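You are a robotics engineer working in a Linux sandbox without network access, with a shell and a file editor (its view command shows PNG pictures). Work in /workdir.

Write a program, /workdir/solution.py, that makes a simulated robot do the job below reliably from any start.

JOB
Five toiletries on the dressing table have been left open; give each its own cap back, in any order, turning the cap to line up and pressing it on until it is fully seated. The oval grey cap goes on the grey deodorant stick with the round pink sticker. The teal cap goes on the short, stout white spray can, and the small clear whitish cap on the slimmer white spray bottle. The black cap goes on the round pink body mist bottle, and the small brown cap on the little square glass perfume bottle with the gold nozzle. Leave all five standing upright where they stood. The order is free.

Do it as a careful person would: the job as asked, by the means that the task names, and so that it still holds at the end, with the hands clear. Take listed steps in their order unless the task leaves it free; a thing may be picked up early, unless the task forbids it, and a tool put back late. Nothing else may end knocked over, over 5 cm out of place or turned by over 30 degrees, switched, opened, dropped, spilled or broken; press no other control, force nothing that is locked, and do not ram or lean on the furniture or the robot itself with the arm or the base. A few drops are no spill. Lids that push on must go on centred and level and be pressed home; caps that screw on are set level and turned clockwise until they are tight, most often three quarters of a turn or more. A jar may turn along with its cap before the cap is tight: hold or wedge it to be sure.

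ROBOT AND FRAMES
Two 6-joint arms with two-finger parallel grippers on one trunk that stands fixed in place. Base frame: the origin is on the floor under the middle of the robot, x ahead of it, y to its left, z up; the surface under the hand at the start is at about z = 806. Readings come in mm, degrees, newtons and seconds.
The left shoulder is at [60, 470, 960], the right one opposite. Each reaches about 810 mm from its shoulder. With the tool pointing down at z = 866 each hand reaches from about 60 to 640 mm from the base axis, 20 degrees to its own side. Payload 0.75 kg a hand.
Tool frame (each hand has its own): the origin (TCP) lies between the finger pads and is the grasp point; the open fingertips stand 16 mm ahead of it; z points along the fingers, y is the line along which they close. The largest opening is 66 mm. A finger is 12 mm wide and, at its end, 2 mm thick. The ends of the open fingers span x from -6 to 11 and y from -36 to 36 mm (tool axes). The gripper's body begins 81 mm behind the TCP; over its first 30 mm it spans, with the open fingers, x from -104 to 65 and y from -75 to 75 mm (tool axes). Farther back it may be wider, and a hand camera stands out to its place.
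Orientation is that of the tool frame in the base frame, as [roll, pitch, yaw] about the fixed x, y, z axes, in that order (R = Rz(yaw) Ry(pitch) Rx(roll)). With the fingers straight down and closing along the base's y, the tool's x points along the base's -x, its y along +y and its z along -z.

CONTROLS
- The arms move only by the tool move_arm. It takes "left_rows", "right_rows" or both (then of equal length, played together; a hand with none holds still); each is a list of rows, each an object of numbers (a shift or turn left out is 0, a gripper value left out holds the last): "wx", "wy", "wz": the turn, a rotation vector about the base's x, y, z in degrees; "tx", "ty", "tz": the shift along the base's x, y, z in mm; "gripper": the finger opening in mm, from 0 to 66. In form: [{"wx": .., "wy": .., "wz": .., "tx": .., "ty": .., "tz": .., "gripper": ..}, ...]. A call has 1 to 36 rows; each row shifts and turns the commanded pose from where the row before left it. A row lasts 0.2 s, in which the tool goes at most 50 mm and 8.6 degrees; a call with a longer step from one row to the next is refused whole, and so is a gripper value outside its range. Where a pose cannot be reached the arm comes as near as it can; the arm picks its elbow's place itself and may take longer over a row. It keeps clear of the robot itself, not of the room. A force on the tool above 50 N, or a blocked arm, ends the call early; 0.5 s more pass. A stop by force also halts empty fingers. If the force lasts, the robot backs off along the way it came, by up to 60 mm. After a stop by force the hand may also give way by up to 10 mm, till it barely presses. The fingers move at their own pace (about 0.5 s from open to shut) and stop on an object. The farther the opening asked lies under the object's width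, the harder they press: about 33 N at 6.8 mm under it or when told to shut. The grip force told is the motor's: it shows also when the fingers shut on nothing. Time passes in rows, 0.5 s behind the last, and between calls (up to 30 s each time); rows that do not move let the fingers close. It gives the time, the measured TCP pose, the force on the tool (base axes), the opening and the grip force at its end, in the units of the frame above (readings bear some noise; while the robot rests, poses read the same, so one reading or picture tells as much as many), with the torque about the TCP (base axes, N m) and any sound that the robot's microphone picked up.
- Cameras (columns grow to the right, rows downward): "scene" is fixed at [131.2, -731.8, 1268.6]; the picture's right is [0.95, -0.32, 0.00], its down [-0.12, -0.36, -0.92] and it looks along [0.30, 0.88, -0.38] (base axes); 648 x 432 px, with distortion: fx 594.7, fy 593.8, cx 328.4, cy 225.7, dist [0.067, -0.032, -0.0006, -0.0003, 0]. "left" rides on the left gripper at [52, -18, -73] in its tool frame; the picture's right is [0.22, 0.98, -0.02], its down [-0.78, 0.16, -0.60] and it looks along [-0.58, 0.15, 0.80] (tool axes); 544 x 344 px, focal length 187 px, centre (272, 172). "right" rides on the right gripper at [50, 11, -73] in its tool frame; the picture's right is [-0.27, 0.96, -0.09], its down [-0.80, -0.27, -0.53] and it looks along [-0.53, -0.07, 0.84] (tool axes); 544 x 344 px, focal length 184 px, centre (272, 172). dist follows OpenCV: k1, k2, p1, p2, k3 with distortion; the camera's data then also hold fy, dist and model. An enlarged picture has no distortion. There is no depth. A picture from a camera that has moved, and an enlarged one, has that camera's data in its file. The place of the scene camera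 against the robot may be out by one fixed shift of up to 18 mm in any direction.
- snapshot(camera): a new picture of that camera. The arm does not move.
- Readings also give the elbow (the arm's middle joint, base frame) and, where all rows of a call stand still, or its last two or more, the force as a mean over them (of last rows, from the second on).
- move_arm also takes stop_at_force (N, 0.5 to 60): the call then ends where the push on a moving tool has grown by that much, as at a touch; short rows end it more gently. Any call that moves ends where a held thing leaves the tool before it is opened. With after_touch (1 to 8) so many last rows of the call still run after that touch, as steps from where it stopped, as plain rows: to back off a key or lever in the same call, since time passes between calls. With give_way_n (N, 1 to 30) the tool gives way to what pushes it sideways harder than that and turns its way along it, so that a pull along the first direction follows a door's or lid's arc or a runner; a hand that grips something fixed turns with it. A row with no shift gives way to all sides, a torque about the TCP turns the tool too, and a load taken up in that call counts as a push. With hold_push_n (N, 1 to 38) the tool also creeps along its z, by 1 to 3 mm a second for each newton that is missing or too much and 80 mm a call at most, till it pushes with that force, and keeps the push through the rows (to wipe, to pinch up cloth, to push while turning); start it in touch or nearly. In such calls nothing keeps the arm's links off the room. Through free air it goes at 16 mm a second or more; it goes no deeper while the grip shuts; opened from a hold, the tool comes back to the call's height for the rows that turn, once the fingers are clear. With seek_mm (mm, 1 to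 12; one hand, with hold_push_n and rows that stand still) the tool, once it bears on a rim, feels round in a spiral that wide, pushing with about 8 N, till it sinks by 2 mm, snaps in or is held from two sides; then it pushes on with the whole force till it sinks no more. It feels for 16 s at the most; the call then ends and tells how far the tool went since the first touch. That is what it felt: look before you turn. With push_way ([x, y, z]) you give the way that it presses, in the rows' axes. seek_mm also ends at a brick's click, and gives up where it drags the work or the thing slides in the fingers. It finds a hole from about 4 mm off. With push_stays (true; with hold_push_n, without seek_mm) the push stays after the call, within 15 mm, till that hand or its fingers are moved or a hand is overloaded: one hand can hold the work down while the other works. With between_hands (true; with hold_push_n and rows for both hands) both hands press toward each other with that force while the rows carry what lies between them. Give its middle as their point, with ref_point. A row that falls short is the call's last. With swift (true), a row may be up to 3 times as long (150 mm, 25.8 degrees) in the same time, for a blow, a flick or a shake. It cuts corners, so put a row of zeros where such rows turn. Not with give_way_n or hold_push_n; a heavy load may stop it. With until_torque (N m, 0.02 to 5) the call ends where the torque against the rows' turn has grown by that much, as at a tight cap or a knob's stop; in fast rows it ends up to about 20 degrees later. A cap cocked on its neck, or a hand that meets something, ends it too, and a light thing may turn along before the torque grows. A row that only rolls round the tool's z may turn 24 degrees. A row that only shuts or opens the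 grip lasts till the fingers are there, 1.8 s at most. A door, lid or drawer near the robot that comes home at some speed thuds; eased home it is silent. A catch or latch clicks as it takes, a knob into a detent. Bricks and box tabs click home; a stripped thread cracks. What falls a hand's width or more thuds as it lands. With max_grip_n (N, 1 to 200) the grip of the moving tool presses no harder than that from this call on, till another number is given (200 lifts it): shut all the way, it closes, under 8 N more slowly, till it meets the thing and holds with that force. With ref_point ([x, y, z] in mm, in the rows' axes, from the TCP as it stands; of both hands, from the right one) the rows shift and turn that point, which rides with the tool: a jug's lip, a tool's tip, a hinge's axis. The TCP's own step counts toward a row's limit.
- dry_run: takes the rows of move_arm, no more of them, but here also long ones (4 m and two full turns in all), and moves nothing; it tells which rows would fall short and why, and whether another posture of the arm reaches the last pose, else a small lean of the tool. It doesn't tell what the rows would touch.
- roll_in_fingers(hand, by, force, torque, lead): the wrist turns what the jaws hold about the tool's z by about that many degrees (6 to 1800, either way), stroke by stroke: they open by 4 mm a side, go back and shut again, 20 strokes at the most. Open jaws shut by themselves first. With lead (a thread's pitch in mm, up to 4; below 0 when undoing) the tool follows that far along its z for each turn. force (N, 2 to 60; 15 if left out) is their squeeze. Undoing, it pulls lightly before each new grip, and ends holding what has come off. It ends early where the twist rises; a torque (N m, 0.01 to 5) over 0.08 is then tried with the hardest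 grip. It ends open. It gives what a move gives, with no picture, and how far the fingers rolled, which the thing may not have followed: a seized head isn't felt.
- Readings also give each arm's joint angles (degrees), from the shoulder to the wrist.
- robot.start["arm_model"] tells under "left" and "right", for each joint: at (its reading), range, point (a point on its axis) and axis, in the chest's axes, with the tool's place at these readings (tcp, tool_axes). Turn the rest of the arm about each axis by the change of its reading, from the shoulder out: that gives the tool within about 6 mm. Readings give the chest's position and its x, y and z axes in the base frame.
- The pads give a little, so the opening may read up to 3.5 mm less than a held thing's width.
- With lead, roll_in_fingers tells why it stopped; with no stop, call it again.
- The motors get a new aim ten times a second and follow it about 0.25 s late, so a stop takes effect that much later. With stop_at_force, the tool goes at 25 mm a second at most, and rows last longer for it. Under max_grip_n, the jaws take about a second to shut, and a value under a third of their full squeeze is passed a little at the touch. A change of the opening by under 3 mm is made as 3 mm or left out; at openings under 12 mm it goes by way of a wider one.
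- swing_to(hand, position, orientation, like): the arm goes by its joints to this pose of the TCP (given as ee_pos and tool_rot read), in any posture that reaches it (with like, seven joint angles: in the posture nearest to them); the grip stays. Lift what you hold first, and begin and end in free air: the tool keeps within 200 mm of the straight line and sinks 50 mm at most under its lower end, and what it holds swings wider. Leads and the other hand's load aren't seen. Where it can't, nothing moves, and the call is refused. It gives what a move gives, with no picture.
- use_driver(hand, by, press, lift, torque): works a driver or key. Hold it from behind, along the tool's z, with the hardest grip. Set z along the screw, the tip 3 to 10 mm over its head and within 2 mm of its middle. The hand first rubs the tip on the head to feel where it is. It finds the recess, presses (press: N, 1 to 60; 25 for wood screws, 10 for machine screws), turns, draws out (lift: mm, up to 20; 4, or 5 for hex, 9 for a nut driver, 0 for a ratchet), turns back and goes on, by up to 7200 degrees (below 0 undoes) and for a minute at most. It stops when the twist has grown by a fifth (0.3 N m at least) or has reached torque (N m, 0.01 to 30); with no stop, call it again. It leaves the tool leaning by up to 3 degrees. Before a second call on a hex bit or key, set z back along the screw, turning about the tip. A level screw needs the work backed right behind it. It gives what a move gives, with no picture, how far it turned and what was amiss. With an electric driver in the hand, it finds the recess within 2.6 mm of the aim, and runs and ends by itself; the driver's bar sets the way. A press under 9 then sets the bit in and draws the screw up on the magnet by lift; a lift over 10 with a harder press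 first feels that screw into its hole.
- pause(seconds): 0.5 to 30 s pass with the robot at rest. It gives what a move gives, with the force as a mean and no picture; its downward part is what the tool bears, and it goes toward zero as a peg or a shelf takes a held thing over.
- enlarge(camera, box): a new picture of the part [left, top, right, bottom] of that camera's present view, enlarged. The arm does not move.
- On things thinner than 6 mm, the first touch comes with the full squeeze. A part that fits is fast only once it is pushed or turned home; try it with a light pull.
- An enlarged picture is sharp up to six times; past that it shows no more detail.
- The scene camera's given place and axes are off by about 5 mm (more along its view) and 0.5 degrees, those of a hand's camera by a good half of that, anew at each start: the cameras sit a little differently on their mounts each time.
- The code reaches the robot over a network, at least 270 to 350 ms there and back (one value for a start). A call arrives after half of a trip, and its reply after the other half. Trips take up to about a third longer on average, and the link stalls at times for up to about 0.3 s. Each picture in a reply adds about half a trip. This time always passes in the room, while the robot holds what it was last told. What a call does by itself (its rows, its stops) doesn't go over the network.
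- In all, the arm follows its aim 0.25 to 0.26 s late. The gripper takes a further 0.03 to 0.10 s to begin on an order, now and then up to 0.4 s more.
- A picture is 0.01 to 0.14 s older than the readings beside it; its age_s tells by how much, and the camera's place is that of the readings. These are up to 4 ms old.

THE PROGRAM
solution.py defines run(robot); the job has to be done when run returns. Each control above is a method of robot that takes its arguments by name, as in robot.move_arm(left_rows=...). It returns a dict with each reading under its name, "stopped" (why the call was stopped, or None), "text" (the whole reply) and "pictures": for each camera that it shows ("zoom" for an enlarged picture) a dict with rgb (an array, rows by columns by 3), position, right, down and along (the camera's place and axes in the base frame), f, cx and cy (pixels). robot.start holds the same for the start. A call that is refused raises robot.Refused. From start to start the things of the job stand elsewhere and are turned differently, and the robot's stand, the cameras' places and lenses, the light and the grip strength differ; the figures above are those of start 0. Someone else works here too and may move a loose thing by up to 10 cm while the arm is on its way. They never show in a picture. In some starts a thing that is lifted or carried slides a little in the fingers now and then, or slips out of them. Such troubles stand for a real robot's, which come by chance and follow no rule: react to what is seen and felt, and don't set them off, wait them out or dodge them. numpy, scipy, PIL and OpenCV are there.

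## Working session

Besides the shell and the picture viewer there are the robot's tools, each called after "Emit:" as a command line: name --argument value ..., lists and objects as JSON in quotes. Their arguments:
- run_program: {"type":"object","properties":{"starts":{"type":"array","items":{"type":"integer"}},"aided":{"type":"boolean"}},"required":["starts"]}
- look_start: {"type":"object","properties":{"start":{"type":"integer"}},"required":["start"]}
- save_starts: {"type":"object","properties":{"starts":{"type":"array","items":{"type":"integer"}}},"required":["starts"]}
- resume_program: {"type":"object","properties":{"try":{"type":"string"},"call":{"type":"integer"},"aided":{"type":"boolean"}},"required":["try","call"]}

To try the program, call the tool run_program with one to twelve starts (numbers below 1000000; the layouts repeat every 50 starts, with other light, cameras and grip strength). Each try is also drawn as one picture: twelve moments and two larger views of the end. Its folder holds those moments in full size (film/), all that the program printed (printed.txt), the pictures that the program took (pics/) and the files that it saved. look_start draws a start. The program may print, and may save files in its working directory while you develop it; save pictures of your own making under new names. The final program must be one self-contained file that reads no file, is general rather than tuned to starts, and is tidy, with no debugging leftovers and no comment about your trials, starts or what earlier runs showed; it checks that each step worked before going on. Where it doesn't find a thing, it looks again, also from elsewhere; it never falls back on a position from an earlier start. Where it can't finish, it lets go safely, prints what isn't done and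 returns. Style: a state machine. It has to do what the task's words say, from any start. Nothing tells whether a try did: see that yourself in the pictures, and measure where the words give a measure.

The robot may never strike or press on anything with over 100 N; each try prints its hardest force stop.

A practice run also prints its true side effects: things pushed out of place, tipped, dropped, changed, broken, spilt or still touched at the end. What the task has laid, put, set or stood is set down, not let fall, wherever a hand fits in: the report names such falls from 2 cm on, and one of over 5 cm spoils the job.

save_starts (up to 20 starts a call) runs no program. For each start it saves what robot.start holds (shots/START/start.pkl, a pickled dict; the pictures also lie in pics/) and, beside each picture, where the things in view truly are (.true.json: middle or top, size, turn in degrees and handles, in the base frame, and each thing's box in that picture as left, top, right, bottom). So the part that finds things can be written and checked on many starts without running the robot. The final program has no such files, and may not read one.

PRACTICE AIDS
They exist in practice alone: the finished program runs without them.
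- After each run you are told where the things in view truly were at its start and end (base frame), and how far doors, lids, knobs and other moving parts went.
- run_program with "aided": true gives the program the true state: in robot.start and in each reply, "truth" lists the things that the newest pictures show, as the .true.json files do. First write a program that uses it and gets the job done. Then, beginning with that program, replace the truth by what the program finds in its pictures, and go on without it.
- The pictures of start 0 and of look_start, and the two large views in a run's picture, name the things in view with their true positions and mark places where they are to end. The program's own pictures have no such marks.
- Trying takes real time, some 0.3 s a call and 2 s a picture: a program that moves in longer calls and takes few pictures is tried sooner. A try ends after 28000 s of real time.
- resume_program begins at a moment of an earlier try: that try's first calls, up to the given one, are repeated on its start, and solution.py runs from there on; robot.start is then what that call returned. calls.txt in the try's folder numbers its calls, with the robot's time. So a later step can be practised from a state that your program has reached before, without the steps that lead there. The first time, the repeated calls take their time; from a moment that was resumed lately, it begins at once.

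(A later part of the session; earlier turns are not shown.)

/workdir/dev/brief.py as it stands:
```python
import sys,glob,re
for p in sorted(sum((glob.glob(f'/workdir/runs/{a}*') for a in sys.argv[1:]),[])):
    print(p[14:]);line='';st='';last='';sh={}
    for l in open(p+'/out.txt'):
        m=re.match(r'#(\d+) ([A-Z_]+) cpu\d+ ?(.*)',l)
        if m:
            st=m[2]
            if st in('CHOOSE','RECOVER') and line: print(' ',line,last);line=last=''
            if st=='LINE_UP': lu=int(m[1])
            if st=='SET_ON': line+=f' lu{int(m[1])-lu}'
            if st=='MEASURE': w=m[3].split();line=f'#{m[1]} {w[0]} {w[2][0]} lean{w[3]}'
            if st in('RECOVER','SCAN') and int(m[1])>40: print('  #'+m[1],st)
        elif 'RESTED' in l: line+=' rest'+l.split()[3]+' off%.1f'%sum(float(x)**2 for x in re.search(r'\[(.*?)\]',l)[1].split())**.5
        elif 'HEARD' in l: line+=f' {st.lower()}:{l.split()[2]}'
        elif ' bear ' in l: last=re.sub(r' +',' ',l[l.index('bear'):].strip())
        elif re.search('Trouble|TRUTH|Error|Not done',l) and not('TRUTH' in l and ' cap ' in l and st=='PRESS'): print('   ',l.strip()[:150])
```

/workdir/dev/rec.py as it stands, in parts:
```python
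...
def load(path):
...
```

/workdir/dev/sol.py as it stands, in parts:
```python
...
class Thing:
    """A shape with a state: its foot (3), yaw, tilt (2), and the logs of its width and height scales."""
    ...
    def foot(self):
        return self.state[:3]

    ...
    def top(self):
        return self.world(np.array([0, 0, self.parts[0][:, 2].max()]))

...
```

```bash
cd /workdir/dev; cat p6_job.py
```

```text
# ------------------------------------------------------------------- the job

# Poses to look from, for the left hand (the right one's are mirrored): x, y, heading, lean.
HIGH_POSES = [(400, 270, 0, 0), (390, 200, -45, 0), (370, 130, -10, -10), (340, 60, -20, 25),
              (300, 130, 10, 10), (330, 190, 45, 5), (290, 220, 0, 25), (310, 290, -50, 20)]
LOW_POSES = [(270, 310, -55, 10), (310, 250, -80, 0), (400, 300, -75, 0), (400, 140, -55, 0), (350, 190, -30, -10),
             (310, 20, -30, 0), (400, 80, 20, -5), (400, 260, 45, -10), (310, 310, 0, 0)]
POSE_SHIFTS = [(0, 0, 0, 0), (-20, -30, 12, 5), (-10, -12, -12, -3)]
PARK = {"left": (280, 420), "right": (270, -320)}
PARK_HEIGHT, LOOK_HEIGHT, CARRY_HEIGHT = 240, 200, 180  # of the tool over the table
SLACK = {"brown cap": 0.9, "clear cap": 1.1, "black cap": 1.8, "teal cap": 1.5, "oval cap": 1.4}  # in lining up
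SPARE = 17  # by how much the fingers open wider than a cap
ENDWISE = 3  # the cost of holding the oval cap by its ends
PLAIN = 0.4  # the share of its outline that a thing must show in a close picture
TRIES = 6  # for each cap


class Job:
    """A state machine: each state is a method that returns the next one, or raises Trouble."""

    def __init__(self, robot):
        self.arms = [Arm(robot, "left"), Arm(robot, "right")]
        self.table = self.room = None  # the height of the table top, and points of what else stands on it
        self.views, self.things, self.verdicts, self.homes = [], {}, [], {}
        self.scans, self.tries = 0, Counter()
        self.on, self.done = set(), set()  # caps that were set on their bottles, and those that have snapped home
        self.arm, self.cap, self.bottle = self.arms[0], None, None  # what is being worked with and on
        self.scales = None  # the likely scales of that cap and bottle
        self.lean = self.headings = self.girth = None  # how the cap is held, and its size between the fingers
        self.held = None  # the place and axes of the held cap in the tool frame

    # Moving about.

    def park(self, arm):
        pos = np.r_[PARK[arm.side], self.table + PARK_HEIGHT]
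        if np.linalg.norm(arm.pose()[0] - pos) > 30:
            arm.travel(pos, attitude(bearing(arm, pos), 0), None if self.held else OPEN)

    def rise(self):
        pos, rot = self.arm.pose()
        self.arm.move(np.r_[pos[:2], max(pos[2], self.table + CARRY_HEIGHT)], rot)

    def columns(self, *but):
        """What stands in the way, as upright columns; of a tall thing the bare top may have gone unseen."""
        tops = np.where(self.room[:, 2] > self.table + 120, np.maximum(self.room[:, 2], self.table + 265),
                        self.room[:, 2] + 25)
        known = [np.insert(thing.corners[::4], 3, 2, axis=1) for thing in self.things.values() if thing not in but]
        return np.vstack([np.c_[self.room[:, :2], tops, np.full(len(tops), 5)], *known])

    def plans(self):
        """The ways to take the cap and set it on: cost, arm, lean, girth, and the headings at both places."""
        cap, bottle, top = self.cap, self.bottle, self.table + CARRY_HEIGHT
        holds = [(cap.size[1], (None, None))]
        if cap.name in OVAL:
            yaws = np.degrees([cap.state[3], bottle.state[3]])
            holds = [(cap.size[1], yaws), (cap.size[0], yaws + 90)]
        at_cap, at_bottle = self.columns(cap), self.columns(cap, bottle)
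        for (k, arm), lean, (girth, lines) in product(enumerate(self.arms), range(5, 51, 5), holds):
            gape = min(girth + SPARE, OPEN)
            give = take = best_heading(arm, self.seat, lines[1], top, lean, gape, at_bottle)
            if cap.name not in self.on:
                take = best_heading(arm, cap.foot, lines[0], top, lean, gape, at_cap, 0.3)
            awkward = ((lean - 15) / 25) ** 2 + ENDWISE * (girth > cap.size[1])
            yield take[0] + give[0] + awkward, k, lean, girth, (take[1], give[1])

    def holding_at(self, place, heading):
        """The tool pose that holds the cap level with its rim at a place; an oval cap is turned to the heading."""
        cap = self.carried()
        rot = from_rotvec([-cap.state[4], -cap.state[5], 0]) @ self.arm.pose()[1]
        present = np.degrees(np.arctan2(-rot[0, 1], rot[1, 1]))
        rot = turn(2, np.radians(heading - lined_up(present, cap))) @ rot
        return place - rot @ self.held[0], rot

    @property
    def seat(self):
        return self.bottle.world(SEATS[self.bottle.name] * UP)

    @property
    def gape(self):
        return min(self.girth + SPARE, OPEN)

    # Looking and listening.

    def look_from(self, arm, height, x, y, heading, lean):
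        sign = np.sign(SHOULDER[arm.side][1])
        pos, rot = np.array([x, sign * y, height]), attitude(sign * heading, lean)
        for _ in range(40):
            if arm.reaches(pos, rot) and arm.joints_for(pos, rot)[2] > np.radians(40):
                arm.travel(pos, rot)
                return [arm.look()]
            pos[:2] += 5 * unit(SHOULDER[arm.side][:2] - pos[:2])
        return []

    def in_view(self, thing):
        return np.abs(self.arm.in_picture(thing.top - 30 * UP) - 0.5).max() < 0.49

    def shows(self, thing, doubt):
        """Whether a close picture shows a thing where it was; if so, the thing is fitted to all its pictures."""
        view = self.arm.zoom(thing, self.carried()) if self.held else self.arm.zoom(thing)
        if self.held:
            self.check_hold(view)
        view.covers += [other.cover for other in self.things.values() if other is not thing]
        yaw, tilt, before = 8 * (thing.name in YAWS), 4 if thing.name in self.on else 0.3, thing.changed()
        if thing.is_open and not thing.views:
            thing.size_up([view], leeway(2, 1, yaw, tilt, 0.02))
            self.scales = thing.state[6:].copy()
        share = thing.catch(view, leeway(2, 1.5, yaw, tilt, doubt), min(0.03 * len(thing.views), 0.15))
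        moved = thing.views and (share < 0.7 * np.median(thing.shares) or np.linalg.norm(thing.top - before.top) > 3.5)
        if share < PLAIN or moved:
            thing.state = before.state
            return False
        thing.views.append(view)
        thing.shares.append(share)
        likely = np.r_[thing.state[:4], 0, 0, self.scales]
        thing.fit(thing.views, leeway(4, 4, yaw, tilt, doubt), (2, 1.5, 1, 0.6), 1.0, likely)
        return True

    def miss(self, thing):
        self.verdicts.append((thing.changed(), -1))
        self.on.discard(thing.name)
        raise Trouble(f"the {thing.name} is not where it was")

    def spot(self, thing, doubt=0.003):
        """Make sure that a thing in the camera's view is still there, and measure it anew."""
        if self.in_view(thing) and not self.shows(thing, doubt):
            self.miss(thing)

    def look_round(self, thing, doubt):
        """Measure a thing from three sides; doubt is the share by which its size may be out."""
        back, lean = (65, 10) if thing.top[2] < self.table + 55 else (110, 20)
        thing.views, thing.shares, failures = [], [], 0
        for sway, far in ((-40, 1), (0, 1.7), (40, 1), (20, 1.3), (-15, 1)):
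            if len(thing.views) == 3 or failures == 2:
                break
            heading = bearing(self.arm, thing.foot) / 2 + sway
            pos = np.r_[thing.foot[:2], self.table + CARRY_HEIGHT] - back * far * turn(2, np.radians(heading))[:, 0]
            pos, rot = np.maximum(pos, [260, -330, 0]), attitude(heading, lean * far)
            for _ in range(20):
                if self.arm.reaches(pos, rot) and clearance(pos, rot, OPEN, self.columns()) > 25:
                    self.arm.travel(pos, rot, OPEN)
                    failures += self.in_view(thing) and not self.shows(thing, doubt)
                    break
                pos[:2] += 5 * unit(SHOULDER[self.arm.side][:2] - pos[:2])
        if failures == 2 or max(thing.shares, default=0) < 1.3 * PLAIN:
            self.miss(thing)

    def carried(self):
        """The cap, put where the hand now holds it."""
        pos, rot = self.arm.pose()
        self.cap.put(pos + rot @ self.held[0], rot @ self.held[1])
        return self.cap

    def gripped(self):
        return self.girth / 2 < self.arm.width < self.gape - 5

    def note_hold(self):
        pos, rot = self.arm.pose()
        self.held = rot.T @ (self.cap.foot - pos), rot.T @ self.cap.rot

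    def note_grip(self):
        """See where the shutting fingers have pushed the cap, which still stands on its ground."""
        self.note_hold()
        self.held[0][1] = 0
        free = leeway(1.0, 0.1, 3 * (self.cap.name in YAWS), 3 if self.cap.name in self.on else 0.5)
        free[6, 6] = 0.01
        if not self.gripped() or self.cap.catch(self.arm.zoom(self.carried()), free, 0.03) < 0.7 * PLAIN:
            self.let_go()
            raise Trouble(f"the {self.cap.name} is not gripped")
        self.note_hold()

    def check_hold(self, view):
        """See how the cap sits in the fingers; it may have slid or turned between the pads."""
        kept, slid, across = self.cap.changed(), self.cap.changed(), unit(view.tool[1][:2, 1])
        tight = leeway(0.15, 0.15, 0.5 * (self.cap.name in YAWS), 0.2)
        loose = tight + leeway(3, 3)
        loose[:2, :2] -= 2.8 * np.outer(across, across)
        loose[4:6, 4:6] += np.radians(5) * np.outer(across, across)
        trials, shares = [kept, slid], [kept.fit([view], tight, (1.5, 1, 0.6), 1.5), slid.catch(view, loose)]
        share = self.cap.adopt_best(trials, shares, 0.1)
        if share < 1.5 * PLAIN:
            trials = [kept.changed(np.r_[along * across[1], -along * across[0], -down, np.zeros(5)])
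                      for along in (-8, -4, 0, 4, 8) for down in (0, 3, 6, 9, 12)]
            shares = [trial.fit([view], loose, (2, 1.5, 1, 0.6), 1.5) for trial in trials]
            share = self.cap.adopt_best([self.cap] + trials, [share] + shares, 0.1)
        if not self.gripped() or share < PLAIN:
            raise Trouble(f"the {self.cap.name} is not held properly")
        self.note_hold()
        view.covers.append(self.cap.cover)

    def let_go(self):
        self.arm.release(self.gape)
        self.held = None

    def snapped(self):
        """Whether the cap has been heard to snap home, and not to pop off again."""
        return self.arm.sounds.rfind("snap") > self.arm.sounds.rfind("pop")

    # The states.

    def survey(self):
        """Look round from high up to calibrate the arms and find the table top."""
        height = min(arm.pose()[0][2] for arm in self.arms)
        for poses in ([(320, 290, 0, 10)], HIGH_POSES):
            for arm in self.arms:
                for pose in poses:
                    self.views += self.look_from(arm, height, *pose)
        calibrate(self.arms, self.views)
        self.table = table_height(self.views)
        return self.scan

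    def scan(self):
        """Look over the whole table, each time from other places, and find the bottles and caps."""
        views, poses = [], np.add(LOW_POSES, POSE_SHIFTS[self.scans % len(POSE_SHIFTS)])
        self.scans += 1
        for arm in self.arms:
            for pose in poses:
                views += self.look_from(arm, self.table + LOOK_HEIGHT, *pose)
        if self.room is None:
            views += self.views
            self.room = calibrate(self.arms, views)
        for view in views:
            view.tints = tinted(view, self.table)
        usual = np.r_[self.table * UP, np.zeros(5)]
        taken = self.on | ({self.cap.name} if self.held else set())
        caps = find_things([Thing(name, usual) for name in PAIRS if name not in taken], views, self.verdicts)
        plain = {name: cap.state[6:] for name, cap in caps.items() if name not in SHEER}
        common = np.median([thing.state[6:] for thing in self.things.values()] or list(plain.values()) or 0)
        bottles = [Thing(bottle, usual, capped(name) if name in self.on else None) for name, bottle in PAIRS.items()]
        for name, bottle in zip(PAIRS, bottles):
            bottle.state[6:] = plain.get(name, common)
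        self.things = caps | find_things(bottles, views, self.verdicts)
        self.table = np.median([self.table] + [thing.foot[2] for thing in self.things.values()])
        self.room = obstacles(self.room, self.table, self.things.values())
        return self.put_down if self.held else self.choose

    def choose(self):
        """Choose a cap, the arm for it, and how the hand takes it and sets it on."""
        names = [name for name in PAIRS if name not in self.done and self.tries[name] < TRIES]
        if not names:
            return self.finish
        # The oval cap leaves the hand no choice of heading, and to far bottles it leans over the near ones.
        depths = {name: self.things[PAIRS[name]].foot[0] if PAIRS[name] in self.things else 0 for name in names}
        name = min(names, key=lambda name: (self.tries[name], name not in OVAL, -depths[name]))
        self.tries[name] += 1
        for arm in self.arms:
            arm.sounds = ""
        if PAIRS[name] not in self.things:
            raise Trouble(f"the {PAIRS[name]} is not found")
        bottle = self.bottle = self.things[PAIRS[name]]
        if name not in self.things:
            self.on.add(name)
        cap = self.cap = self.things.get(name) or Thing(name, np.r_[self.seat, bottle.state[3:]])
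        cost, k, self.lean, self.girth, self.headings = min(self.plans())
        if cost == np.inf:
            self.verdicts += [(cap.changed(), -1), (bottle.changed(), -1)]
            raise Trouble(f"neither arm reaches both the {name} and its bottle")
        self.arm = self.arms[k]
        self.park(self.arms[1 - k])
        return self.inspect if name in self.on else self.measure

    def measure(self):
        """Measure the bottle and its cap, which is made to the same scale."""
        self.scales = self.bottle.state[6:].copy()
        self.look_round(self.bottle, 0.03)
        self.scales = self.cap.state[6:] = self.bottle.state[6:].copy()
        self.look_round(self.cap, 0.005)
        return self.pick

    def inspect(self):
        """See how a cap that has not snapped home sits on its bottle; if askew, it comes off again."""
        self.bottle.parts = self.bottle.parts[-1:]
        self.measure()
        off, tilt = self.cap.foot - self.seat, np.degrees(np.linalg.norm(self.cap.state[4:6]))
        return self.pick if np.linalg.norm(off[:2]) > 1.5 or tilt > 4 else self.press

    def pick(self):
        """Come down on the cap, looking at it on the way, grip it gently and lift it."""
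        arm, cap = self.arm, self.cap
        for height in (self.table + CARRY_HEIGHT - 25 - cap.foot[2], 45, 12, 0):
            rot = attitude(lined_up(self.headings[0], cap), self.lean)
            pos = cap.foot + (PINCH_HEIGHT + height) * UP - rot @ PINCH
            if height > 45:
                arm.travel(pos, rot, self.gape)
            else:
                arm.move(pos, rot, pace=5 + height / 3)
            self.spot(cap, 0.005)
        self.scales = cap.state[6:].copy()
        self.homes.setdefault(cap.name, cap.foot[:2].copy())
        arm.grip()
        self.note_grip()
        self.rise()
        return self.recover if cap.name in self.on else self.carry

    def carry(self):
        """Bring the cap over its bottle."""
        del self.things[self.cap.name]
        rot = attitude(self.headings[1], self.lean)
        self.arm.travel(np.r_[(self.seat - rot @ self.held[0])[:2], self.table + CARRY_HEIGHT], rot)
        self.spot(self.bottle)
        return self.line_up

    def line_up(self):
        """Line the cap up by pictures that show it with the bottle, and slip its rim over the nozzle."""
        arm, cap, bottle = self.arm, self.cap, self.bottle
        for attempt in range(8):
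            for gap in (36, 18):
                arm.move(*self.holding_at(bottle.top + gap * UP, lined_up(self.headings[1], bottle)), pace=gap / 3)
                self.spot(bottle)
            free = arm.lower(self.held[0], bottle.top + 5 * UP)
            self.spot(bottle)
            off, tilt = np.linalg.norm((cap.foot - bottle.top)[:2]), np.degrees(np.linalg.norm(cap.state[4:6]))
            slack = SLACK[cap.name] + 0.1 * attempt
            if free and off < slack and tilt < 3 and arm.lower(self.held[0], bottle.top - 3.5 * UP, slack + 0.5):
                return self.set_on
        raise Trouble(f"the {cap.name} does not line up")

    def set_on(self):
        """Lower the cap until it rests, and let go."""
        arm, rot = self.arm, self.arm.pose()[1]
        self.on.add(self.cap.name)
        self.verdicts.append((self.bottle.changed(), 1))
        arm.lower(self.held[0], self.seat + UP)
        self.let_go()
        arm.move(arm.pose()[0] + 45 * UP, rot, pace=8)
        self.cap.put(self.seat + UP, turn(2, self.bottle.state[3]))
        if not self.snapped() and self.cap.catch(arm.zoom(self.cap), leeway(1.5, 0.7, 0, 1), 0.1) < 0.7 * PLAIN:
            raise Trouble(f"the {self.cap.name} has not settled on its bottle")
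        return self.press

    def press(self):
        """Press on the middle of the cap with the shut fingertips, ever harder, until it snaps home."""
        arm, top = self.arm, self.cap.top
        if not self.snapped():
            rot = attitude(self.headings[1], self.lean)
            arm.travel(top + 60 * UP - rot @ TIP, rot)
            arm.move(top + 16 * UP - rot @ TIP, rot, pace=6, grip=0)
            arm.lower(TIP, top + 3 * UP)
            for push in range(3, 43, 3):
                slipped = arm.where(TIP)[2] < self.seat[2] + self.cap.size[2] - 4
                if self.snapped() or slipped or np.linalg.norm(arm.force) > 43:
                    break
                arm.bear_down(top - rot @ TIP, rot, push)
            arm.relax()
        return self.confirm

    def confirm(self):
        """With the hand clear, make sure that the cap has snapped home and that the bottle stands with it on."""
        bottle = self.bottle
        self.rise()
        if not self.snapped():
            raise Trouble(f"the {self.cap.name} has not snapped home")
        self.done.add(self.cap.name)
        bottle.parts = capped(self.cap.name)
        if bottle.catch(self.arm.zoom(bottle), leeway(2, 1), 0.05) < 0.7 * PLAIN:
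            raise Trouble(f"the {bottle.name} is not where it was")
        return self.choose

    def put_down(self):
        """Stand the held cap on a free spot of the table, near where it came from."""
        arm, cap, top, plans = self.arm, self.cap, self.table + CARRY_HEIGHT, []
        for shift in ((0, 0), (0, 35), (0, -35), (35, 0), (35, 35), (35, -35), (0, 70), (0, -70)):
            place = (*(self.homes[cap.name] + shift), self.table)
            cost, heading = best_heading(arm, np.array(place), None, top, self.lean, self.gape, self.columns(), 0.3)
            plans.append((cost + np.hypot(*shift) / 15, heading, place))
        _, heading, place = min(plans)
        arm.travel(*self.holding_at(place + (CARRY_HEIGHT - 25) * UP, heading))
        arm.move(*self.holding_at(place + 20 * UP, heading), pace=12)
        arm.lower(self.held[0], place - 4 * UP)
        self.things[cap.name] = self.carried()
        cap.put(np.r_[cap.foot[:2], self.table], turn(2, cap.state[3]))
        self.let_go()
        self.rise()
        return self.choose

    def recover(self):
        """Get the hands clear and look at everything anew."""
        if self.table is None:
            return self.survey
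        if self.held and (self.snapped() or not self.gripped()):
            self.let_go()
        if self.held:
            self.on.discard(self.cap.name)
        elif self.snapped():
            self.done.add(self.cap.name)
        self.rise()
        self.park(self.arm)
        return self.scan

    def finish(self):
        for arm in self.arms:
            self.park(arm)

    def report(self):
        for name, bottle in PAIRS.items():
            if name not in self.done:
                print(f"Not done: the {name} is not seated on the {bottle}.")
            elif bottle not in self.things:
                print(f"Not sure: the {bottle} got its cap, but is no longer seen standing.")


def run(robot):
    job = Job(robot)
    state, troubles = job.survey, 0
    while state and troubles < TRIES:
        if state == job.choose:
            troubles = 0
        try:
            state = state()
        except (Trouble, robot.Refused) as trouble:
            print(f"Trouble: {trouble}.")
            state, troubles = job.recover, troubles + 1
    job.report()
```

```bash
cd /workdir/dev; cat wrap.py solution_wrap.py build.py seg.sh b.sh
```

```text
"""dev wrapper: logs, traces; optional truth instead of search"""
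import sys,time,traceback; sys.path.insert(0,'/workdir/dev')
import numpy as np, sol
from rec import Rec
from sol import *
from off import TN,true_thing
np.set_printoptions(precision=2,suppress=True,linewidth=200)
def run(robot,cheat=False,stop=None):
    r=Rec(robot);real=sys.stdout;sys.stdout=open('out.txt','w',1);T={};J=[]
    dump=r.dump
    def dump2(name,kw,rep):
        dump(name,kw,rep)
        for t in rep.get('truth',[]):
            o=T.get(t['name']);T[t['name']]=t
            if o and 'tilt' in t and 'tilt' in o and 'button' not in t['name'] and 'plug' not in t['name'] and not(J and J[0].held and TN[J[0].cap.name]==t['name']) and (np.abs(np.subtract(o['centre'],t['centre'])).max()>2 or abs(o['tilt']-t['tilt'])>3): print(f'   #{r.n} TRUTH {t["name"]} {o["centre"]}->{t["centre"]} tilt {t["tilt"]}')
        if rep.get('heard'): print(f'   #{r.n} HEARD',rep['heard'])
    r.dump=dump2
    for t in robot.start.get('truth',[]): T[t['name']]=t
    fit=Thing.fit
    def fit2(self,views,*a,**k):
        b=self.state.copy();sh=fit(self,views,*a,**k);who=sys._getframe(1).f_code.co_name.replace('shows','spot')
        if views and views[-1].focal>230 and who not in('catch','<listcomp>'):
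            print(f'   #{r.n} {who} {self.name} n{len(views)} {sh:.2f} d{(self.state-b)[:3]} ang{np.degrees(self.state[3:6])} sc{self.state[6:]*100}')
            r.note(fit=who,name=self.name,state=self.state.copy(),share=sh,n=len(views))
        return sh
    Thing.fit=fit2
    catch=Thing.catch
    def catch2(self,*a):
        b=self.state.copy();sh=catch(self,*a);who=sys._getframe(1).f_code.co_name.replace('shows','spot');print(f'   #{r.n} catch {who} {self.name} {sh:.2f} d{(self.state-b)[:3]} {np.degrees(self.state[4:6]).round()}');who=='spot' or r.note(fit=who,name=self.name,state=self.state.copy(),share=sh,n=1);return sh
    Thing.catch=catch2
    edge,nudge=Arm.bear_down,Arm.nudge
    def edge2(self,pos,rot,push):
        edge(self,pos,rot,push);print(f'   #{r.n} bear {push} e{self.pose()[0]-pos} F{self.force}')
    def nudge2(self,sh):
        nudge(self,sh);l=sys._getframe(1).f_locals
        if 'place' in l: print(f'   #{r.n} nudge e{self.where(l["point"])-l["place"]} L{self.load:.1f}')
    Arm.bear_down,Arm.nudge=edge2,nudge2
    def traced(n):
        f=getattr(Job,n)
        def g(self):
            J[:]=[self]
            print(f'#{r.n} {n.upper()} cpu{time.process_time():.0f}',*([self.cap.name,self.arm.side,self.lean,np.array(self.headings),np.degrees(self.arm.q),self.held[0] if self.held else '',self.arm.width] if self.lean else []))
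            r.note(state=n,errors=[a.errors for a in self.arms],table=self.table,things={k:t.state.copy() for k,t in self.things.items()},held=self.held,cap=self.cap and self.cap.name,room=self.room)
            if n==stop: return None
            return f(self)
        g.__name__=n;setattr(Job,n,g)
    names=list(vars(Job));[traced(n) for n in names[names.index('survey'):names.index('finish')+1]]
    let=Job.let_go
    def let2(self):
        p=self.carried().foot.copy();r.note(rest=1,cap=self.cap.state.copy());let(self)
        print(' RESTED',self.cap.name,round(p[2]-self.seat[2],1),'off',(p-self.seat)[:2],self.arm.sounds,'width',self.arm.width)
    Job.let_go=let2
    rel=Arm.release
    def rel2(self,w):
        p=self.pose()[0];rel(self,w);print(f'   #{r.n} release moved',self.pose()[0]-p)
    Arm.release=rel2
    try: sol.run(r)
    except Exception: print(traceback.format_exc());print('CRASH',file=real)
    print('done',len(J[0].done),dict(J[0].tries) if sum(J[0].tries.values())>5 else '',file=real)
import sys; sys.path.insert(0,'/workdir/dev')
import wrap
def run(robot): wrap.run(robot,cheat=False)
import glob,ast,builtins,re
src=''.join(open(f).read() for f in sorted(glob.glob('/workdir/dev/p[0-9]_*.py'))).rstrip()+'\n'
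open('/workdir/dev/sol.py','w').write(src)
import symtable
t=ast.parse(src)
defs={n.name for n in ast.walk(t) if isinstance(n,(ast.FunctionDef,ast.ClassDef))}
attrs=defs|{n.attr for n in ast.walk(t) if isinstance(n,ast.Attribute) and isinstance(n.ctx,ast.Store)}|{'ERROR_SIZES'}
for n in ast.walk(t):
    if isinstance(n,ast.Attribute) and re.search(r'(^|\.)(self|arm|cap|bottle|thing|view|job|shown|other)$',ast.unparse(n.value)) and n.attr not in attrs: print('ATTR?',n.lineno,ast.unparse(n))
top=symtable.symtable(src,'s','exec');G={s.get_name() for s in top.get_symbols() if s.is_assigned() or s.is_imported() or s.is_namespace()}|set(dir(builtins))
def walk(s):
    for y in s.get_symbols():
        if y.is_global() and y.get_name() not in G and s.get_name()!='top': print('NAME?',s.get_name(),y.get_name())
    for c in s.get_children(): walk(c)
walk(top)
for d in (G-set(dir(builtins)))|defs:
    if len(re.findall(r'\b'+d+r'\b',src))<2 and d!='run': print('unused',d)
for i,l in enumerate(src.split('\n')):
    if len(l)>120: print('long',i+1)
#!/bin/bash
# seg.sh RUN from to [grep]
awk -v a=$2 -v b=$3 '{if(match($0,/#[0-9]+/)){n=substr($0,RSTART+1,RLENGTH-1)+0}} n>=a&&n<=b' /workdir/runs/$1/out.txt | grep -E "${4:-.}" | sed 's/  */ /g;s/\[ /[/g' | cut -c1-170
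#!/bin/bash
python3 /workdir/dev/brief.py "$@" | sed 's/press:snap //;s/ e\[.*//' | grep -v "RECOVER\|SCAN" | awk '/^0[0-9][0-9]_/{printf "\n%s:",$0;next}{gsub(/^ +/,"");printf " %s |",$0}' | sed 's/TRUTH//g;s/\.0//g'; echo
```

```bash
cd /workdir/dev; ./seg.sh 025_start33 325 440 | grep -v "catch" | cut -c1-130 | head -150
```

```text
#327 CARRY cpu73 brown cap right 10 [4.15 34.66] [53.33 19.5 96.64 -10.32 56.4 47.99] [8.17 0.31 25.39] 17.9
 #329 check_hold brown cap n1 0.70 d[0.09 0.02 0.07] ang[30.46 0.47 1.66] sc[-10.14 -6.27]
 #329 spot perfume bottle n4 0.61 d[-0.02 -0.04 -0.07] ang[58.84 0.11 -0.16] sc[-10.27 -6.28]
#329 LINE_UP cpu73 brown cap right 10 [4.15 34.66] [35.29 17.48 98.63 0.64 53.49 -5.9 ] [7.68 0.22 25.15] 17.9
 #331 check_hold brown cap n1 0.83 d[-0.05 0.02 -0.03] ang[30.51 0.16 -0.09] sc[-10.14 -6.27]
 #331 spot perfume bottle n5 0.60 d[-0.1 0.04 0. ] ang[58.81 0.11 -0.21] sc[-10.27 -6.27]
 #333 check_hold brown cap n1 0.82 d[-0.05 -0.03 -0.04] ang[30.33 0.18 -0.2 ] sc[-10.14 -6.27]
 #333 spot perfume bottle n6 0.59 d[-0.16 0.28 0.18] ang[58.73 0.1 -0.22] sc[-10.23 -6.27]
 #334 nudge e[-1.01 -0.01 10.02] L7.0
 #335 nudge e[-0.7 0.36 8.21] L5.7
 #336 nudge e[-0.39 0.44 6.21] L5.8
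 #337 nudge e[-0.97 0.16 2.71] L4.0
 #338 nudge e[-0.53 0.26 1.5 ] L5.3
 #339 nudge e[-0.77 0.03 0.51] L3.7
 #340 check_hold brown cap n1 0.82 d[-0.02 -0.01 -0.01] ang[30.4 -0.04 0.01] sc[-10.14 -6.27]
 #340 spot perfume bottle n7 0.58 d[0.14 0.24 -0.11] ang[58.66 0.09 -0.21] sc[-10.22 -6.27]
 #341 nudge e[-0.73 0.32 6.58] L4.0
 #342 nudge e[-0.04 0.55 5.66] L5.1
 #343 nudge e[1.05 0.86 4.04] L8.2
 #344 nudge e[1.24 1.19 2.82] L9.3
 #346 check_hold brown cap n1 0.71 d[-0.01 -0.1 -0.03] ang[30.42 -0.2 -0.15] sc[-10.14 -6.27]
 #346 spot perfume bottle n8 0.57 d[0.12 0.24 -0.14] ang[58.61 0.08 -0.24] sc[-10.22 -6.28]
 #348 check_hold brown cap n1 0.71 d[0.05 0.09 0.07] ang[30.46 -0.33 0.17] sc[-10.14 -6.27]
 #348 spot perfume bottle n9 0.57 d[-0.06 0.01 0.1 ] ang[58.6 0.11 -0.25] sc[-10.21 -6.27]
 #349 nudge e[-0.56 0.18 14.95] L-0.7
 #350 nudge e[0.57 -0.41 13.53] L-0.3
 #351 nudge e[0.75 0.13 10.83] L-0.3
 #352 nudge e[1.68 0.68 10. ] L2.2
 #353 nudge e[2.57 1.21 9.18] L3.3
 #354 nudge e[3.3 2.16 8.85] L7.2
 #355 nudge e[3.02 2.31 6.94] L6.8
 #356 nudge e[1.92 1.6 4.54] L7.0
 #357 nudge e[2.06 1.7 3.12] L6.7
 #358 nudge e[1.56 0.98 0.51] L6.8
 #359 check_hold brown cap n1 0.77 d[-0.03 -0.09 -0.05] ang[30.5 0.25 -0.36] sc[-10.14 -6.27]
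 #359 spot perfume bottle n10 0.57 d[0.12 0.13 -0.13] ang[58.54 0.11 -0.28] sc[-10.21 -6.27]
 #361 check_hold brown cap n1 0.71 d[-0.1 0.06 -0.06] ang[30.49 0.3 0.41] sc[-10.14 -6.27]
 #361 spot perfume bottle n11 0.57 d[0.07 0.02 0.09] ang[58.64 0.13 -0.37] sc[-10.22 -6.25]
 #363 check_hold brown cap n1 0.73 d[0.07 -0.09 0.03] ang[30.49 0.1 -0.3 ] sc[-10.14 -6.27]
 #363 spot perfume bottle n12 0.57 d[-0.14 0.01 0.06] ang[58.66 0.14 -0.41] sc[-10.24 -6.23]
 #364 nudge e[0.57 -0.35 15.36] L6.3
 #365 nudge e[0.02 -0.54 13.25] L6.6
 #366 nudge e[-0.58 -0.03 11.44] L6.1
 #367 nudge e[0.28 0.45 9.23] L6.3
 #368 nudge e[-0.52 0.13 6.62] L6.7
 #369 nudge e[-0.31 0.1 4.21] L6.4
 #370 nudge e[-0.83 -0.22 2.03] L5.5
 #371 nudge e[-0.97 -0.26 1.03] L4.3
 #372 nudge e[-0.72 -0.14 0.42] L5.3
 #373 check_hold brown cap n1 0.80 d[-0.01 0.04 0.01] ang[30.74 -0. -0.24] sc[-10.14 -6.27]
 #373 spot perfume bottle n13 0.57 d[0.28 0. -0.15] ang[58.59 0.14 -0.45] sc[-10.23 -6.21]
 #374 nudge e[-0.22 0.24 6.38] L5.9
 #375 nudge e[0.6 0.43 5.75] L6.9
 #376 nudge e[1.2 0.6 3.94] L7.7
 #377 nudge e[0.93 0.56 3.11] L9.4
 #378 nudge e[1.02 0.69 1.89] L11.1
 #379 nudge e[1.47 1.01 1.38] L10.9
 #381 check_hold brown cap n1 0.65 d[0.05 -0.08 0.04] ang[30.34 0.01 0.03] sc[-10.14 -6.27]
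 #381 spot perfume bottle n14 0.56 d[0.15 0.47 0.26] ang[58.64 0.13 -0.54] sc[-10.24 -6.2 ]
 #383 check_hold brown cap n1 0.83 d[-0.06 0.02 -0.05] ang[30.83 -0.23 -0.16] sc[-10.14 -6.27]
 #383 spot perfume bottle n15 0.57 d[-0.18 0.21 0.23] ang[58.72 0.16 -0.59] sc[-10.25 -6.19]
 #384 nudge e[0.74 -0.74 14.54] L6.2
 #385 nudge e[0.04 -1.25 12.84] L6.1
 #386 nudge e[-0.16 -1.38 10.43] L5.5
 #387 nudge e[0.05 -1.2 9.12] L5.9
 #388 nudge e[0.56 -0.83 6.71] L6.9
 #389 nudge e[0.6 -0.74 4.09] L6.4
 #390 nudge e[-0.25 -0.03 2.6 ] L7.0
 #391 nudge e[-0.05 -0.05 0.9 ] L7.2
 #392 check_hold brown cap n1 0.81 d[-0.03 -0. -0.02] ang[30.7 -0.21 -0.13] sc[-10.14 -6.27]
 #392 spot perfume bottle n16 0.56 d[-0. 0.4 0.19] ang[58.72 0.14 -0.61] sc[-10.25 -6.18]
 #393 nudge e[-0.17 0.12 7.11] L6.5
 #394 nudge e[0.29 0.61 4.79] L7.5
 #395 nudge e[0.73 1.02 4.07] L8.9
 #397 check_hold brown cap n1 0.84 d[-0.02 -0.01 -0.02] ang[30.14 -0.01 0.16] sc[-10.14 -6.27]
 #397 spot perfume bottle n17 0.56 d[-0.32 -0.14 -0.17] ang[58.77 0.17 -0.67] sc[-10.24 -6.17]
 #399 check_hold brown cap n1 0.76 d[-0.03 0.12 0. ] ang[30.36 0.04 -0.31] sc[-10.14 -6.27]
 #399 spot perfume bottle n18 0.55 d[-0.54 -0.53 0.04] ang[58.81 0.18 -0.7 ] sc[-10.24 -6.17]
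 #400 nudge e[0.61 0.39 15.04] L6.2
 #401 nudge e[0.07 0.05 12.54] L5.7
 #402 nudge e[-0.33 -0.28 10.13] L7.4
 #403 nudge e[-0.73 -0.4 8.02] L5.8
 #404 nudge e[-0.18 -0.2 6.31] L6.2
 #405 nudge e[-0.08 -0.44 3.1 ] L7.6
 #406 nudge e[-0.69 -0.85 1.22] L4.4
 #407 nudge e[-1.31 -0.94 -0.77] L2.7
 #408 check_hold brown cap n1 0.83 d[0.05 -0.1 0.01] ang[30.24 -0.79 1.04] sc[-10.14 -6.27]
 #408 spot perfume bottle n19 0.55 d[-0.4 -0.37 0.1 ] ang[58.74 0.2 -0.72] sc[-10.26 -6.17]
 #410 check_hold brown cap n1 0.84 d[-0. 0.09 0.04] ang[30.51 -0.25 0.44] sc[-10.14 -6.27]
 #410 spot perfume bottle n20 0.55 d[-0.56 -0.34 -0.05] ang[58.76 0.21 -0.75] sc[-10.25 -6.17]
 #412 check_hold brown cap n1 0.80 d[0.05 -0. 0.06] ang[30.45 0.3 -0.24] sc[-10.14 -6.27]
 #412 spot perfume bottle n21 0.55 d[-0.36 -0.21 -0.29] ang[58.73 0.24 -0.79] sc[-10.26 -6.18]
 #413 nudge e[0.23 -0.01 14.16] L5.3
 #414 nudge e[0.15 -0.16 12.25] L6.1
 #415 nudge e[0.11 -0.3 10.45] L5.7
 #416 nudge e[-0.05 -0.4 8.64] L7.1
 #417 nudge e[-0.39 -0.65 5.53] L5.3
 #418 nudge e[-0.02 -0.31 3.03] L5.1
 #419 nudge e[0.67 -0.09 1.81] L6.9
 #420 nudge e[0.07 -0.4 0.31] L6.0
 #421 check_hold brown cap n1 0.72 d[0.07 -0.09 0.04] ang[30.33 0.29 -0.09] sc[-10.14 -6.27]
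 #421 spot perfume bottle n22 0.55 d[-0.37 0.01 -0.12] ang[58.65 0.22 -0.77] sc[-10.29 -6.17]
 #422 nudge e[0.5 -0.33 7.08] L6.0
 #423 nudge e[0.58 -0.09 4.45] L6.9
 #424 nudge e[0.78 -0.02 2.64] L7.1
 #425 nudge e[-0.01 -0.03 1.34] L6.4
#425 SET_ON cpu79 brown cap right 10 [4.15 34.66] [35.57 23.49 106.43 -0.82 36.57 -4.82] [8.19 0.16 25.01] 17.9
 #426 nudge e[-0.22 -0.25 14.57] L5.1
 #427 nudge e[-0.17 -0.06 12.66] L7.6
 #428 nudge e[-0.26 -0.07 11.25] L7.5
 #429 nudge e[-0.06 -0.21 8.54] L7.2
 #430 nudge e[-0.51 -0.3 6.93] L8.1
 #431 nudge e[0.42 0.25 6.5 ] L9.0
 #432 release moved [-1.13 -1. -2.6 ]
 RESTED brown cap 7.5 off [0.42 0.25] width 35.9
#434 PRESS cpu79 brown cap right 10 [4.15 34.66] [35.58 20.11 105.93 -0.88 40.56 -4.52] 35.9
 #437 nudge e[-1.7 1.39 14.99] L5.4
 #438 nudge e[-1.19 0.52 11.51] L1.6
 #439 nudge e[-1.55 -0.02 9.83] L3.8
 #440 nudge e[-1.35 -0.14 8.52] L5.1
```

```bash
cd /workdir/dev; ls ../runs/025_start33; cat show.py show2.py rel.py | head -80; cat rec.py
```

```text
calls.txt
film
film.png
log.pkl
out.txt
pics
printed.txt
solution.py
"""show.py run:call ... : the picture with the run's fits"""
from off import *
C={};ims=[]
for a in sys.argv[1:]:
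    p,n=a.split(':');V=C.get(p) or C.setdefault(p,rerun(p));v=[v for v in V if v.i<=int(n)][-1];im=v.rgb.copy()
    for name in {f.get('name') for f in v.fits}-{None}:
        im=draw(v,lastfit(v,name,'check_hold') or lastfit(v,name),im,(255,255,0) if name in PAIRS else (0,255,255),1.5)
    ims.append(cv2.resize(im,(544,344)))
grid(ims,min(3,len(ims)))
"""show2.py run:call:name ... : crop with the last fit of that thing up to this call"""
from off import *
C={};ims=[]
for a in sys.argv[1:]:
    p,n,name=a.split(':');V=C.get(p) or C.setdefault(p,rerun(p));W=[v for v in V if v.i<=int(n)];name=[k for k in TN if k.replace(' ','_').startswith(name)][0]
    th=[t for t in (lastfit(v,name) for v in W) if t][-1];ims.append(crop(W[-1],th,330))
grid(ims,min(5,len(ims)))
from off import *
for p in sorted(sum((glob.glob(f'/workdir/runs/{a}*') for a in sys.argv[1:]),[])):
    V=rerun(p)
    for c,b in PAIRS.items():
        W=[v for v in V if v.st['state']=='carry' and v.st['cap']==c and lastfit(v,b)]
        if not W: continue
        B=lastfit(W[-1],b);R=turn(2,np.arctan2(-W[-1].tool[1][0,1],W[-1].tool[1][1,1]));tb=true_thing(W[-1].T,b)
        ec=np.mean([lastfit(v,c,'check_hold').world(UP*SHAPES[c][-1][:,2].max()/2)-v.T[TN[c]]['centre'] for v in W[-3:]],0)
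        eb=B.world(UP*SEATS[b])-tb.world(UP*SEATS[b]);C=lastfit(W[-1],c,'check_hold')
        print(p[-11:],c[:5],'cap',ec@R,'bot',eb@R,'rel',(ec-eb)@R,'sc',C.state[6:]*100,B.state[6:]*100,tb.state[6:]*100,'tilt',W[-1].T[TN[c]]['tilt'])
import pickle, numpy as np, cv2, os
class Rec:
    """Wraps the robot, logs every call."""
    def __init__(s,robot):
        s.r=robot; s.start=robot.start; s.Refused=robot.Refused
        s.f=open('log.pkl','wb'); s.n=0
        s.dump('start',{},robot.start); s.truth=robot.start.get('truth')
    def dump(s,name,kw,r):
        r=dict(r); ps={}
        for c,p in r.get('pictures',{}).items():
            p=dict(p); p['png']=cv2.imencode('.png',p.pop('rgb'))[1]; ps[c]=p
        r['pictures']=ps
        pickle.dump((name,kw,r),s.f); s.f.flush()
    def note(s,**kw):
        pickle.dump(('note',kw,{}),s.f); s.f.flush()
    def __getattr__(s,name):
        fn=getattr(s.r,name)
        def call(**kw):
            r=fn(**kw); s.n+=1; s.dump(name,kw,r)
            if 'truth' in r: s.truth=r['truth']
            return r
        return call
def load(path):
    out=[]
    with open(os.path.join(path,'log.pkl'),'rb') as f:
        while True:
            try: e=pickle.load(f)
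            except EOFError: break
            for p in e[2].get('pictures',{}).values():
                p['rgb']=cv2.imdecode(p.pop('png'),1)
            out.append(e)
    return out
```

```bash
cd /workdir/dev; cat off.py | head -70; cat > t25.py <<'E'
from off import *
from rec import load
L=load('/workdir/runs/025_start33');n=0
for name,kw,r in L:
    if name not in('note','start'): n+=1
    if name=='note' and kw.get('name')=='perfume bottle' and 300<n<460:
        t=Thing('perfume bottle',kw['state']);print(n,kw['fit'],kw['n'],t.top.round(2),t.foot.round(2),np.degrees(t.state[4:6]).round(2))
E
python3 t25.py; python3 show.py 025_start33:340 025_start33:373 025_start33:392 025_start33:421
```

```text
import sys,time,pickle,os; sys.path.insert(0,'/workdir/dev')
from rec import load
from sol import *
np.set_printoptions(precision=2,suppress=True,linewidth=200)
class Fake:
    def __init__(s,start): s.start=start
def replay(path):
    L=load(path);rb=Fake(L[0][2]);arms={s:Arm(rb,s) for s in ('left','right')};V=[];T={}
    for i,(n,kw,r) in enumerate(L):
        for t in r.get('truth',[]): T.setdefault(t['name'],t)
        if 'left_ee_pos' in r:
            for a in arms.values(): a.note(r)
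        if n in('snapshot','enlarge') and kw['camera']!='scene':
            V.append(View(arms[kw['camera']],list(r['pictures'].values())[0]));V[-1].i=i;V[-1].kind=n
    return list(arms.values()),V,T,L
def grid(ims,cols,out='/workdir/dev/m.png',scale=1):
    ims=list(ims)
    while len(ims)%cols: ims.append(ims[0]*0)
    M=np.vstack([np.hstack(ims[i:i+cols]) for i in range(0,len(ims),cols)])
    if scale!=1: M=cv2.resize(M,None,fx=scale,fy=scale,interpolation=cv2.INTER_AREA)
    cv2.imwrite(out,M[...,::-1] if M.ndim==3 else M)
def survey(s,run='009'):
    arms,V,T,L=replay(f'/workdir/runs/{run}_start{s}')
    E,P=pickle.load(open(f'/workdir/runs/009_start{s}/cal.pkl','rb'))
    for a,e in zip(arms,E): a.errors=e
    for v in V: v.place()
    return arms,V,T,P
NAMES=['square perfume bottle','pink body mist','small face mist','dry shampoo can','deodorant stick']
TN=dict(zip(['perfume bottle','body mist','spray bottle','spray can','deodorant stick','brown cap','black cap','clear cap','teal cap','oval cap'],NAMES+[n+' cap' for n in NAMES]))
def true_thing(T,name):
    t=T[TN[name]];th=Thing(name,[*t['centre'][:2],t['foot_top_z'][0],np.radians(t['yaw']),0,0,0,0])
    h=th.parts[1][:,2].max() if name in list(TN)[:4] else th.size[2]
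    th.state[6:]=np.log([t['size'][0]/th.size[0],t['size'][2]/h]);return th
def draw(v,th,im=None,col=(255,255,0),sp=1.5):
    im=v.rgb.copy() if im is None else im
    p,n=th.outline(v,sp);w=th.world(p)
    for u,s in zip(v.project(w),v.sees(w)):
        if 0<=u[0]<im.shape[1]-1 and 0<=u[1]<im.shape[0]-1: im[int(round(u[1])),int(round(u[0]))]=col if s else (255,0,0)
    return im
def crop(v,th,S=300,sp=1.5):
    px=v.project(th.world(np.vstack(th.parts)));c=(px.min(0)+px.max(0))/2;k=S/(np.ptp(px,axis=0).max()*1.2);o=c-S/2/k
    im=cv2.warpAffine(v.rgb,np.array([[k,0,-k*o[0]],[0,k,-k*o[1]]]),(S,S),flags=cv2.INTER_CUBIC)
    p,n=th.outline(v,sp);w=th.world(p)
    for u,s in zip((v.project(w)-o)*k,v.sees(w)): cv2.circle(im,tuple(int(t*16) for t in u),12,(255,255,0) if s else (255,0,0),-1,cv2.LINE_AA,4)
    return im
import glob
def rerun(path):
    """views (placed with the run's final calibration), each with .state (job state note), .fits (notes after it), .T truth"""
    L=load(path if '/' in path else '/workdir/runs/'+path);rb=Fake(L[0][2]);arms={s:Arm(rb,s) for s in ('left','right')};V=[];T={};n=-1;st=None
    for name,kw,r in L:
        if name=='note':
            if 'errors' in kw: st=kw
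            elif V: V[-1].fits.append(kw)
            continue
        n+=1
        for t in r.get('truth',[]): T[t['name']]=t
        if 'left_ee_pos' in r:
            for a in arms.values(): a.note(r)
        if name in('snapshot','enlarge') and kw['camera']!='scene':
            v=View(arms[kw['camera']],list(r['pictures'].values())[0]);v.i,v.kind,v.st,v.fits,v.T=n,name,st,[],dict(T);V.append(v)
    for a,e in zip(arms.values(),st['errors']): a.errors=e
    for v in V: v.place()
    return V
def lastfit(v,name,who=None):
    f=[k for k in v.fits if k.get('name')==name and who in (None,k['fit'])]
    return Thing(name,f[0 if who=='check_hold' else -1]['state']) if f else None
def plot(x,y,c,xl,yl,S=(330,300)):
    im=np.full((S[1],S[0],3),255,np.uint8);f=lambda a,b:(int((a-xl[0])/(xl[1]-xl[0])*S[0]),int((yl[1]-b)/(yl[1]-yl[0])*S[1]))
    for b in range(int(yl[0]),int(yl[1])+1): cv2.line(im,f(xl[0],b),f(xl[1],b),(220,)*3 if b else (0,)*3);cv2.putText(im,str(b),f(xl[0],b),0,.35,(0,0,0))
    for a,b,k in zip(x,y,c): cv2.circle(im,f(a,b),2,[(0,0,255),(255,0,0),(0,160,0)][k],-1)
306 size_up 1 [ 426.89 -216.01  799.55] [ 426.99 -215.84  718.35] [ 0.12 -0.07]
306 size_up 1 [ 427.23 -216.29  798.96] [ 427.18 -216.25  718.61] [0.03 0.04]
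306 size_up 1 [ 426.29 -215.74  800.25] [ 426.45 -215.56  717.99] [ 0.12 -0.11]
306 size_up 1 [ 426.81 -215.82  793.37] [ 426.88 -215.77  718.05] [ 0.04 -0.06]
306 size_up 1 [ 428.59 -217.48  805.19] [ 428.54 -217.47  718.65] [0.01 0.04]
306 size_up 1 [ 427.08 -216.02  792.65] [ 427.09 -215.99  718.31] [ 0.02 -0.  ]
306 size_up 1 [ 426.77 -217.07  807.81] [ 426.76 -216.98  718.31] [0.06 0.01]
306 size_up 1 [ 427.67 -216.8   791.05] [ 427.6  -216.81  718.37] [-0.01  0.06]
306 size_up 1 [ 426.44 -216.78  808.81] [ 426.5  -216.7   718.01] [ 0.05 -0.04]
306 spot 1 [ 426.7  -215.96  799.64] [ 426.89 -215.64  718.44] [ 0.22 -0.13]
308 spot 2 [ 426.73 -216.12  799.42] [ 426.7  -216.43  717.6 ] [-0.22  0.02]
310 spot 3 [ 427.23 -216.18  799.33] [ 427.35 -216.07  717.41] [ 0.08 -0.09]
329 spot 4 [ 427.21 -216.14  799.15] [ 427.44 -215.98  717.16] [ 0.11 -0.16]
331 spot 5 [ 427.24 -216.2   799.11] [ 427.53 -216.04  717.12] [ 0.11 -0.21]
333 spot 6 [ 427.19 -216.27  799.1 ] [ 427.51 -216.13  717.11] [ 0.1  -0.22]
340 spot 7 [ 427.2  -216.32  799.11] [ 427.5  -216.19  717.12] [ 0.09 -0.21]
346 spot 8 [ 427.18 -216.38  799.1 ] [ 427.53 -216.26  717.11] [ 0.08 -0.24]
348 spot 9 [ 427.18 -216.39  799.11] [ 427.53 -216.23  717.12] [ 0.11 -0.25]
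359 spot 10 [ 427.16 -216.38  799.11] [ 427.57 -216.22  717.12] [ 0.11 -0.28]
361 spot 11 [ 427.16 -216.38  799.08] [ 427.68 -216.2   717.07] [ 0.13 -0.37]
363 spot 12 [ 427.17 -216.38  799.06] [ 427.75 -216.18  717.04] [ 0.14 -0.41]
373 spot 13 [ 427.16 -216.35  799.  ] [ 427.8  -216.15  716.97] [ 0.14 -0.45]
381 spot 14 [ 427.17 -216.39  798.96] [ 427.94 -216.19  716.92] [ 0.13 -0.54]
383 spot 15 [ 427.17 -216.41  798.94] [ 428.01 -216.19  716.89] [ 0.16 -0.59]
392 spot 16 [ 427.17 -216.42  798.9 ] [ 428.04 -216.22  716.83] [ 0.14 -0.61]
397 spot 17 [ 427.21 -216.38  798.85] [ 428.17 -216.14  716.78] [ 0.17 -0.67]
399 spot 18 [ 427.24 -216.35  798.84] [ 428.25 -216.09  716.77] [ 0.18 -0.7 ]
408 spot 19 [ 427.25 -216.34  798.87] [ 428.29 -216.05  716.8 ] [ 0.2  -0.72]
410 spot 20 [ 427.29 -216.3   798.84] [ 428.37 -215.99  716.77] [ 0.21 -0.75]
412 spot 21 [ 427.31 -216.28  798.86] [ 428.45 -215.94  716.8 ] [ 0.24 -0.79]
421 spot 22 [ 427.31 -216.29  798.93] [ 428.42 -215.97  716.86] [ 0.22 -0.77]
456 confirm 1 [ 428.32 -215.38  799.71] [ 429.43 -215.06  717.64] [ 0.22 -0.77]
```

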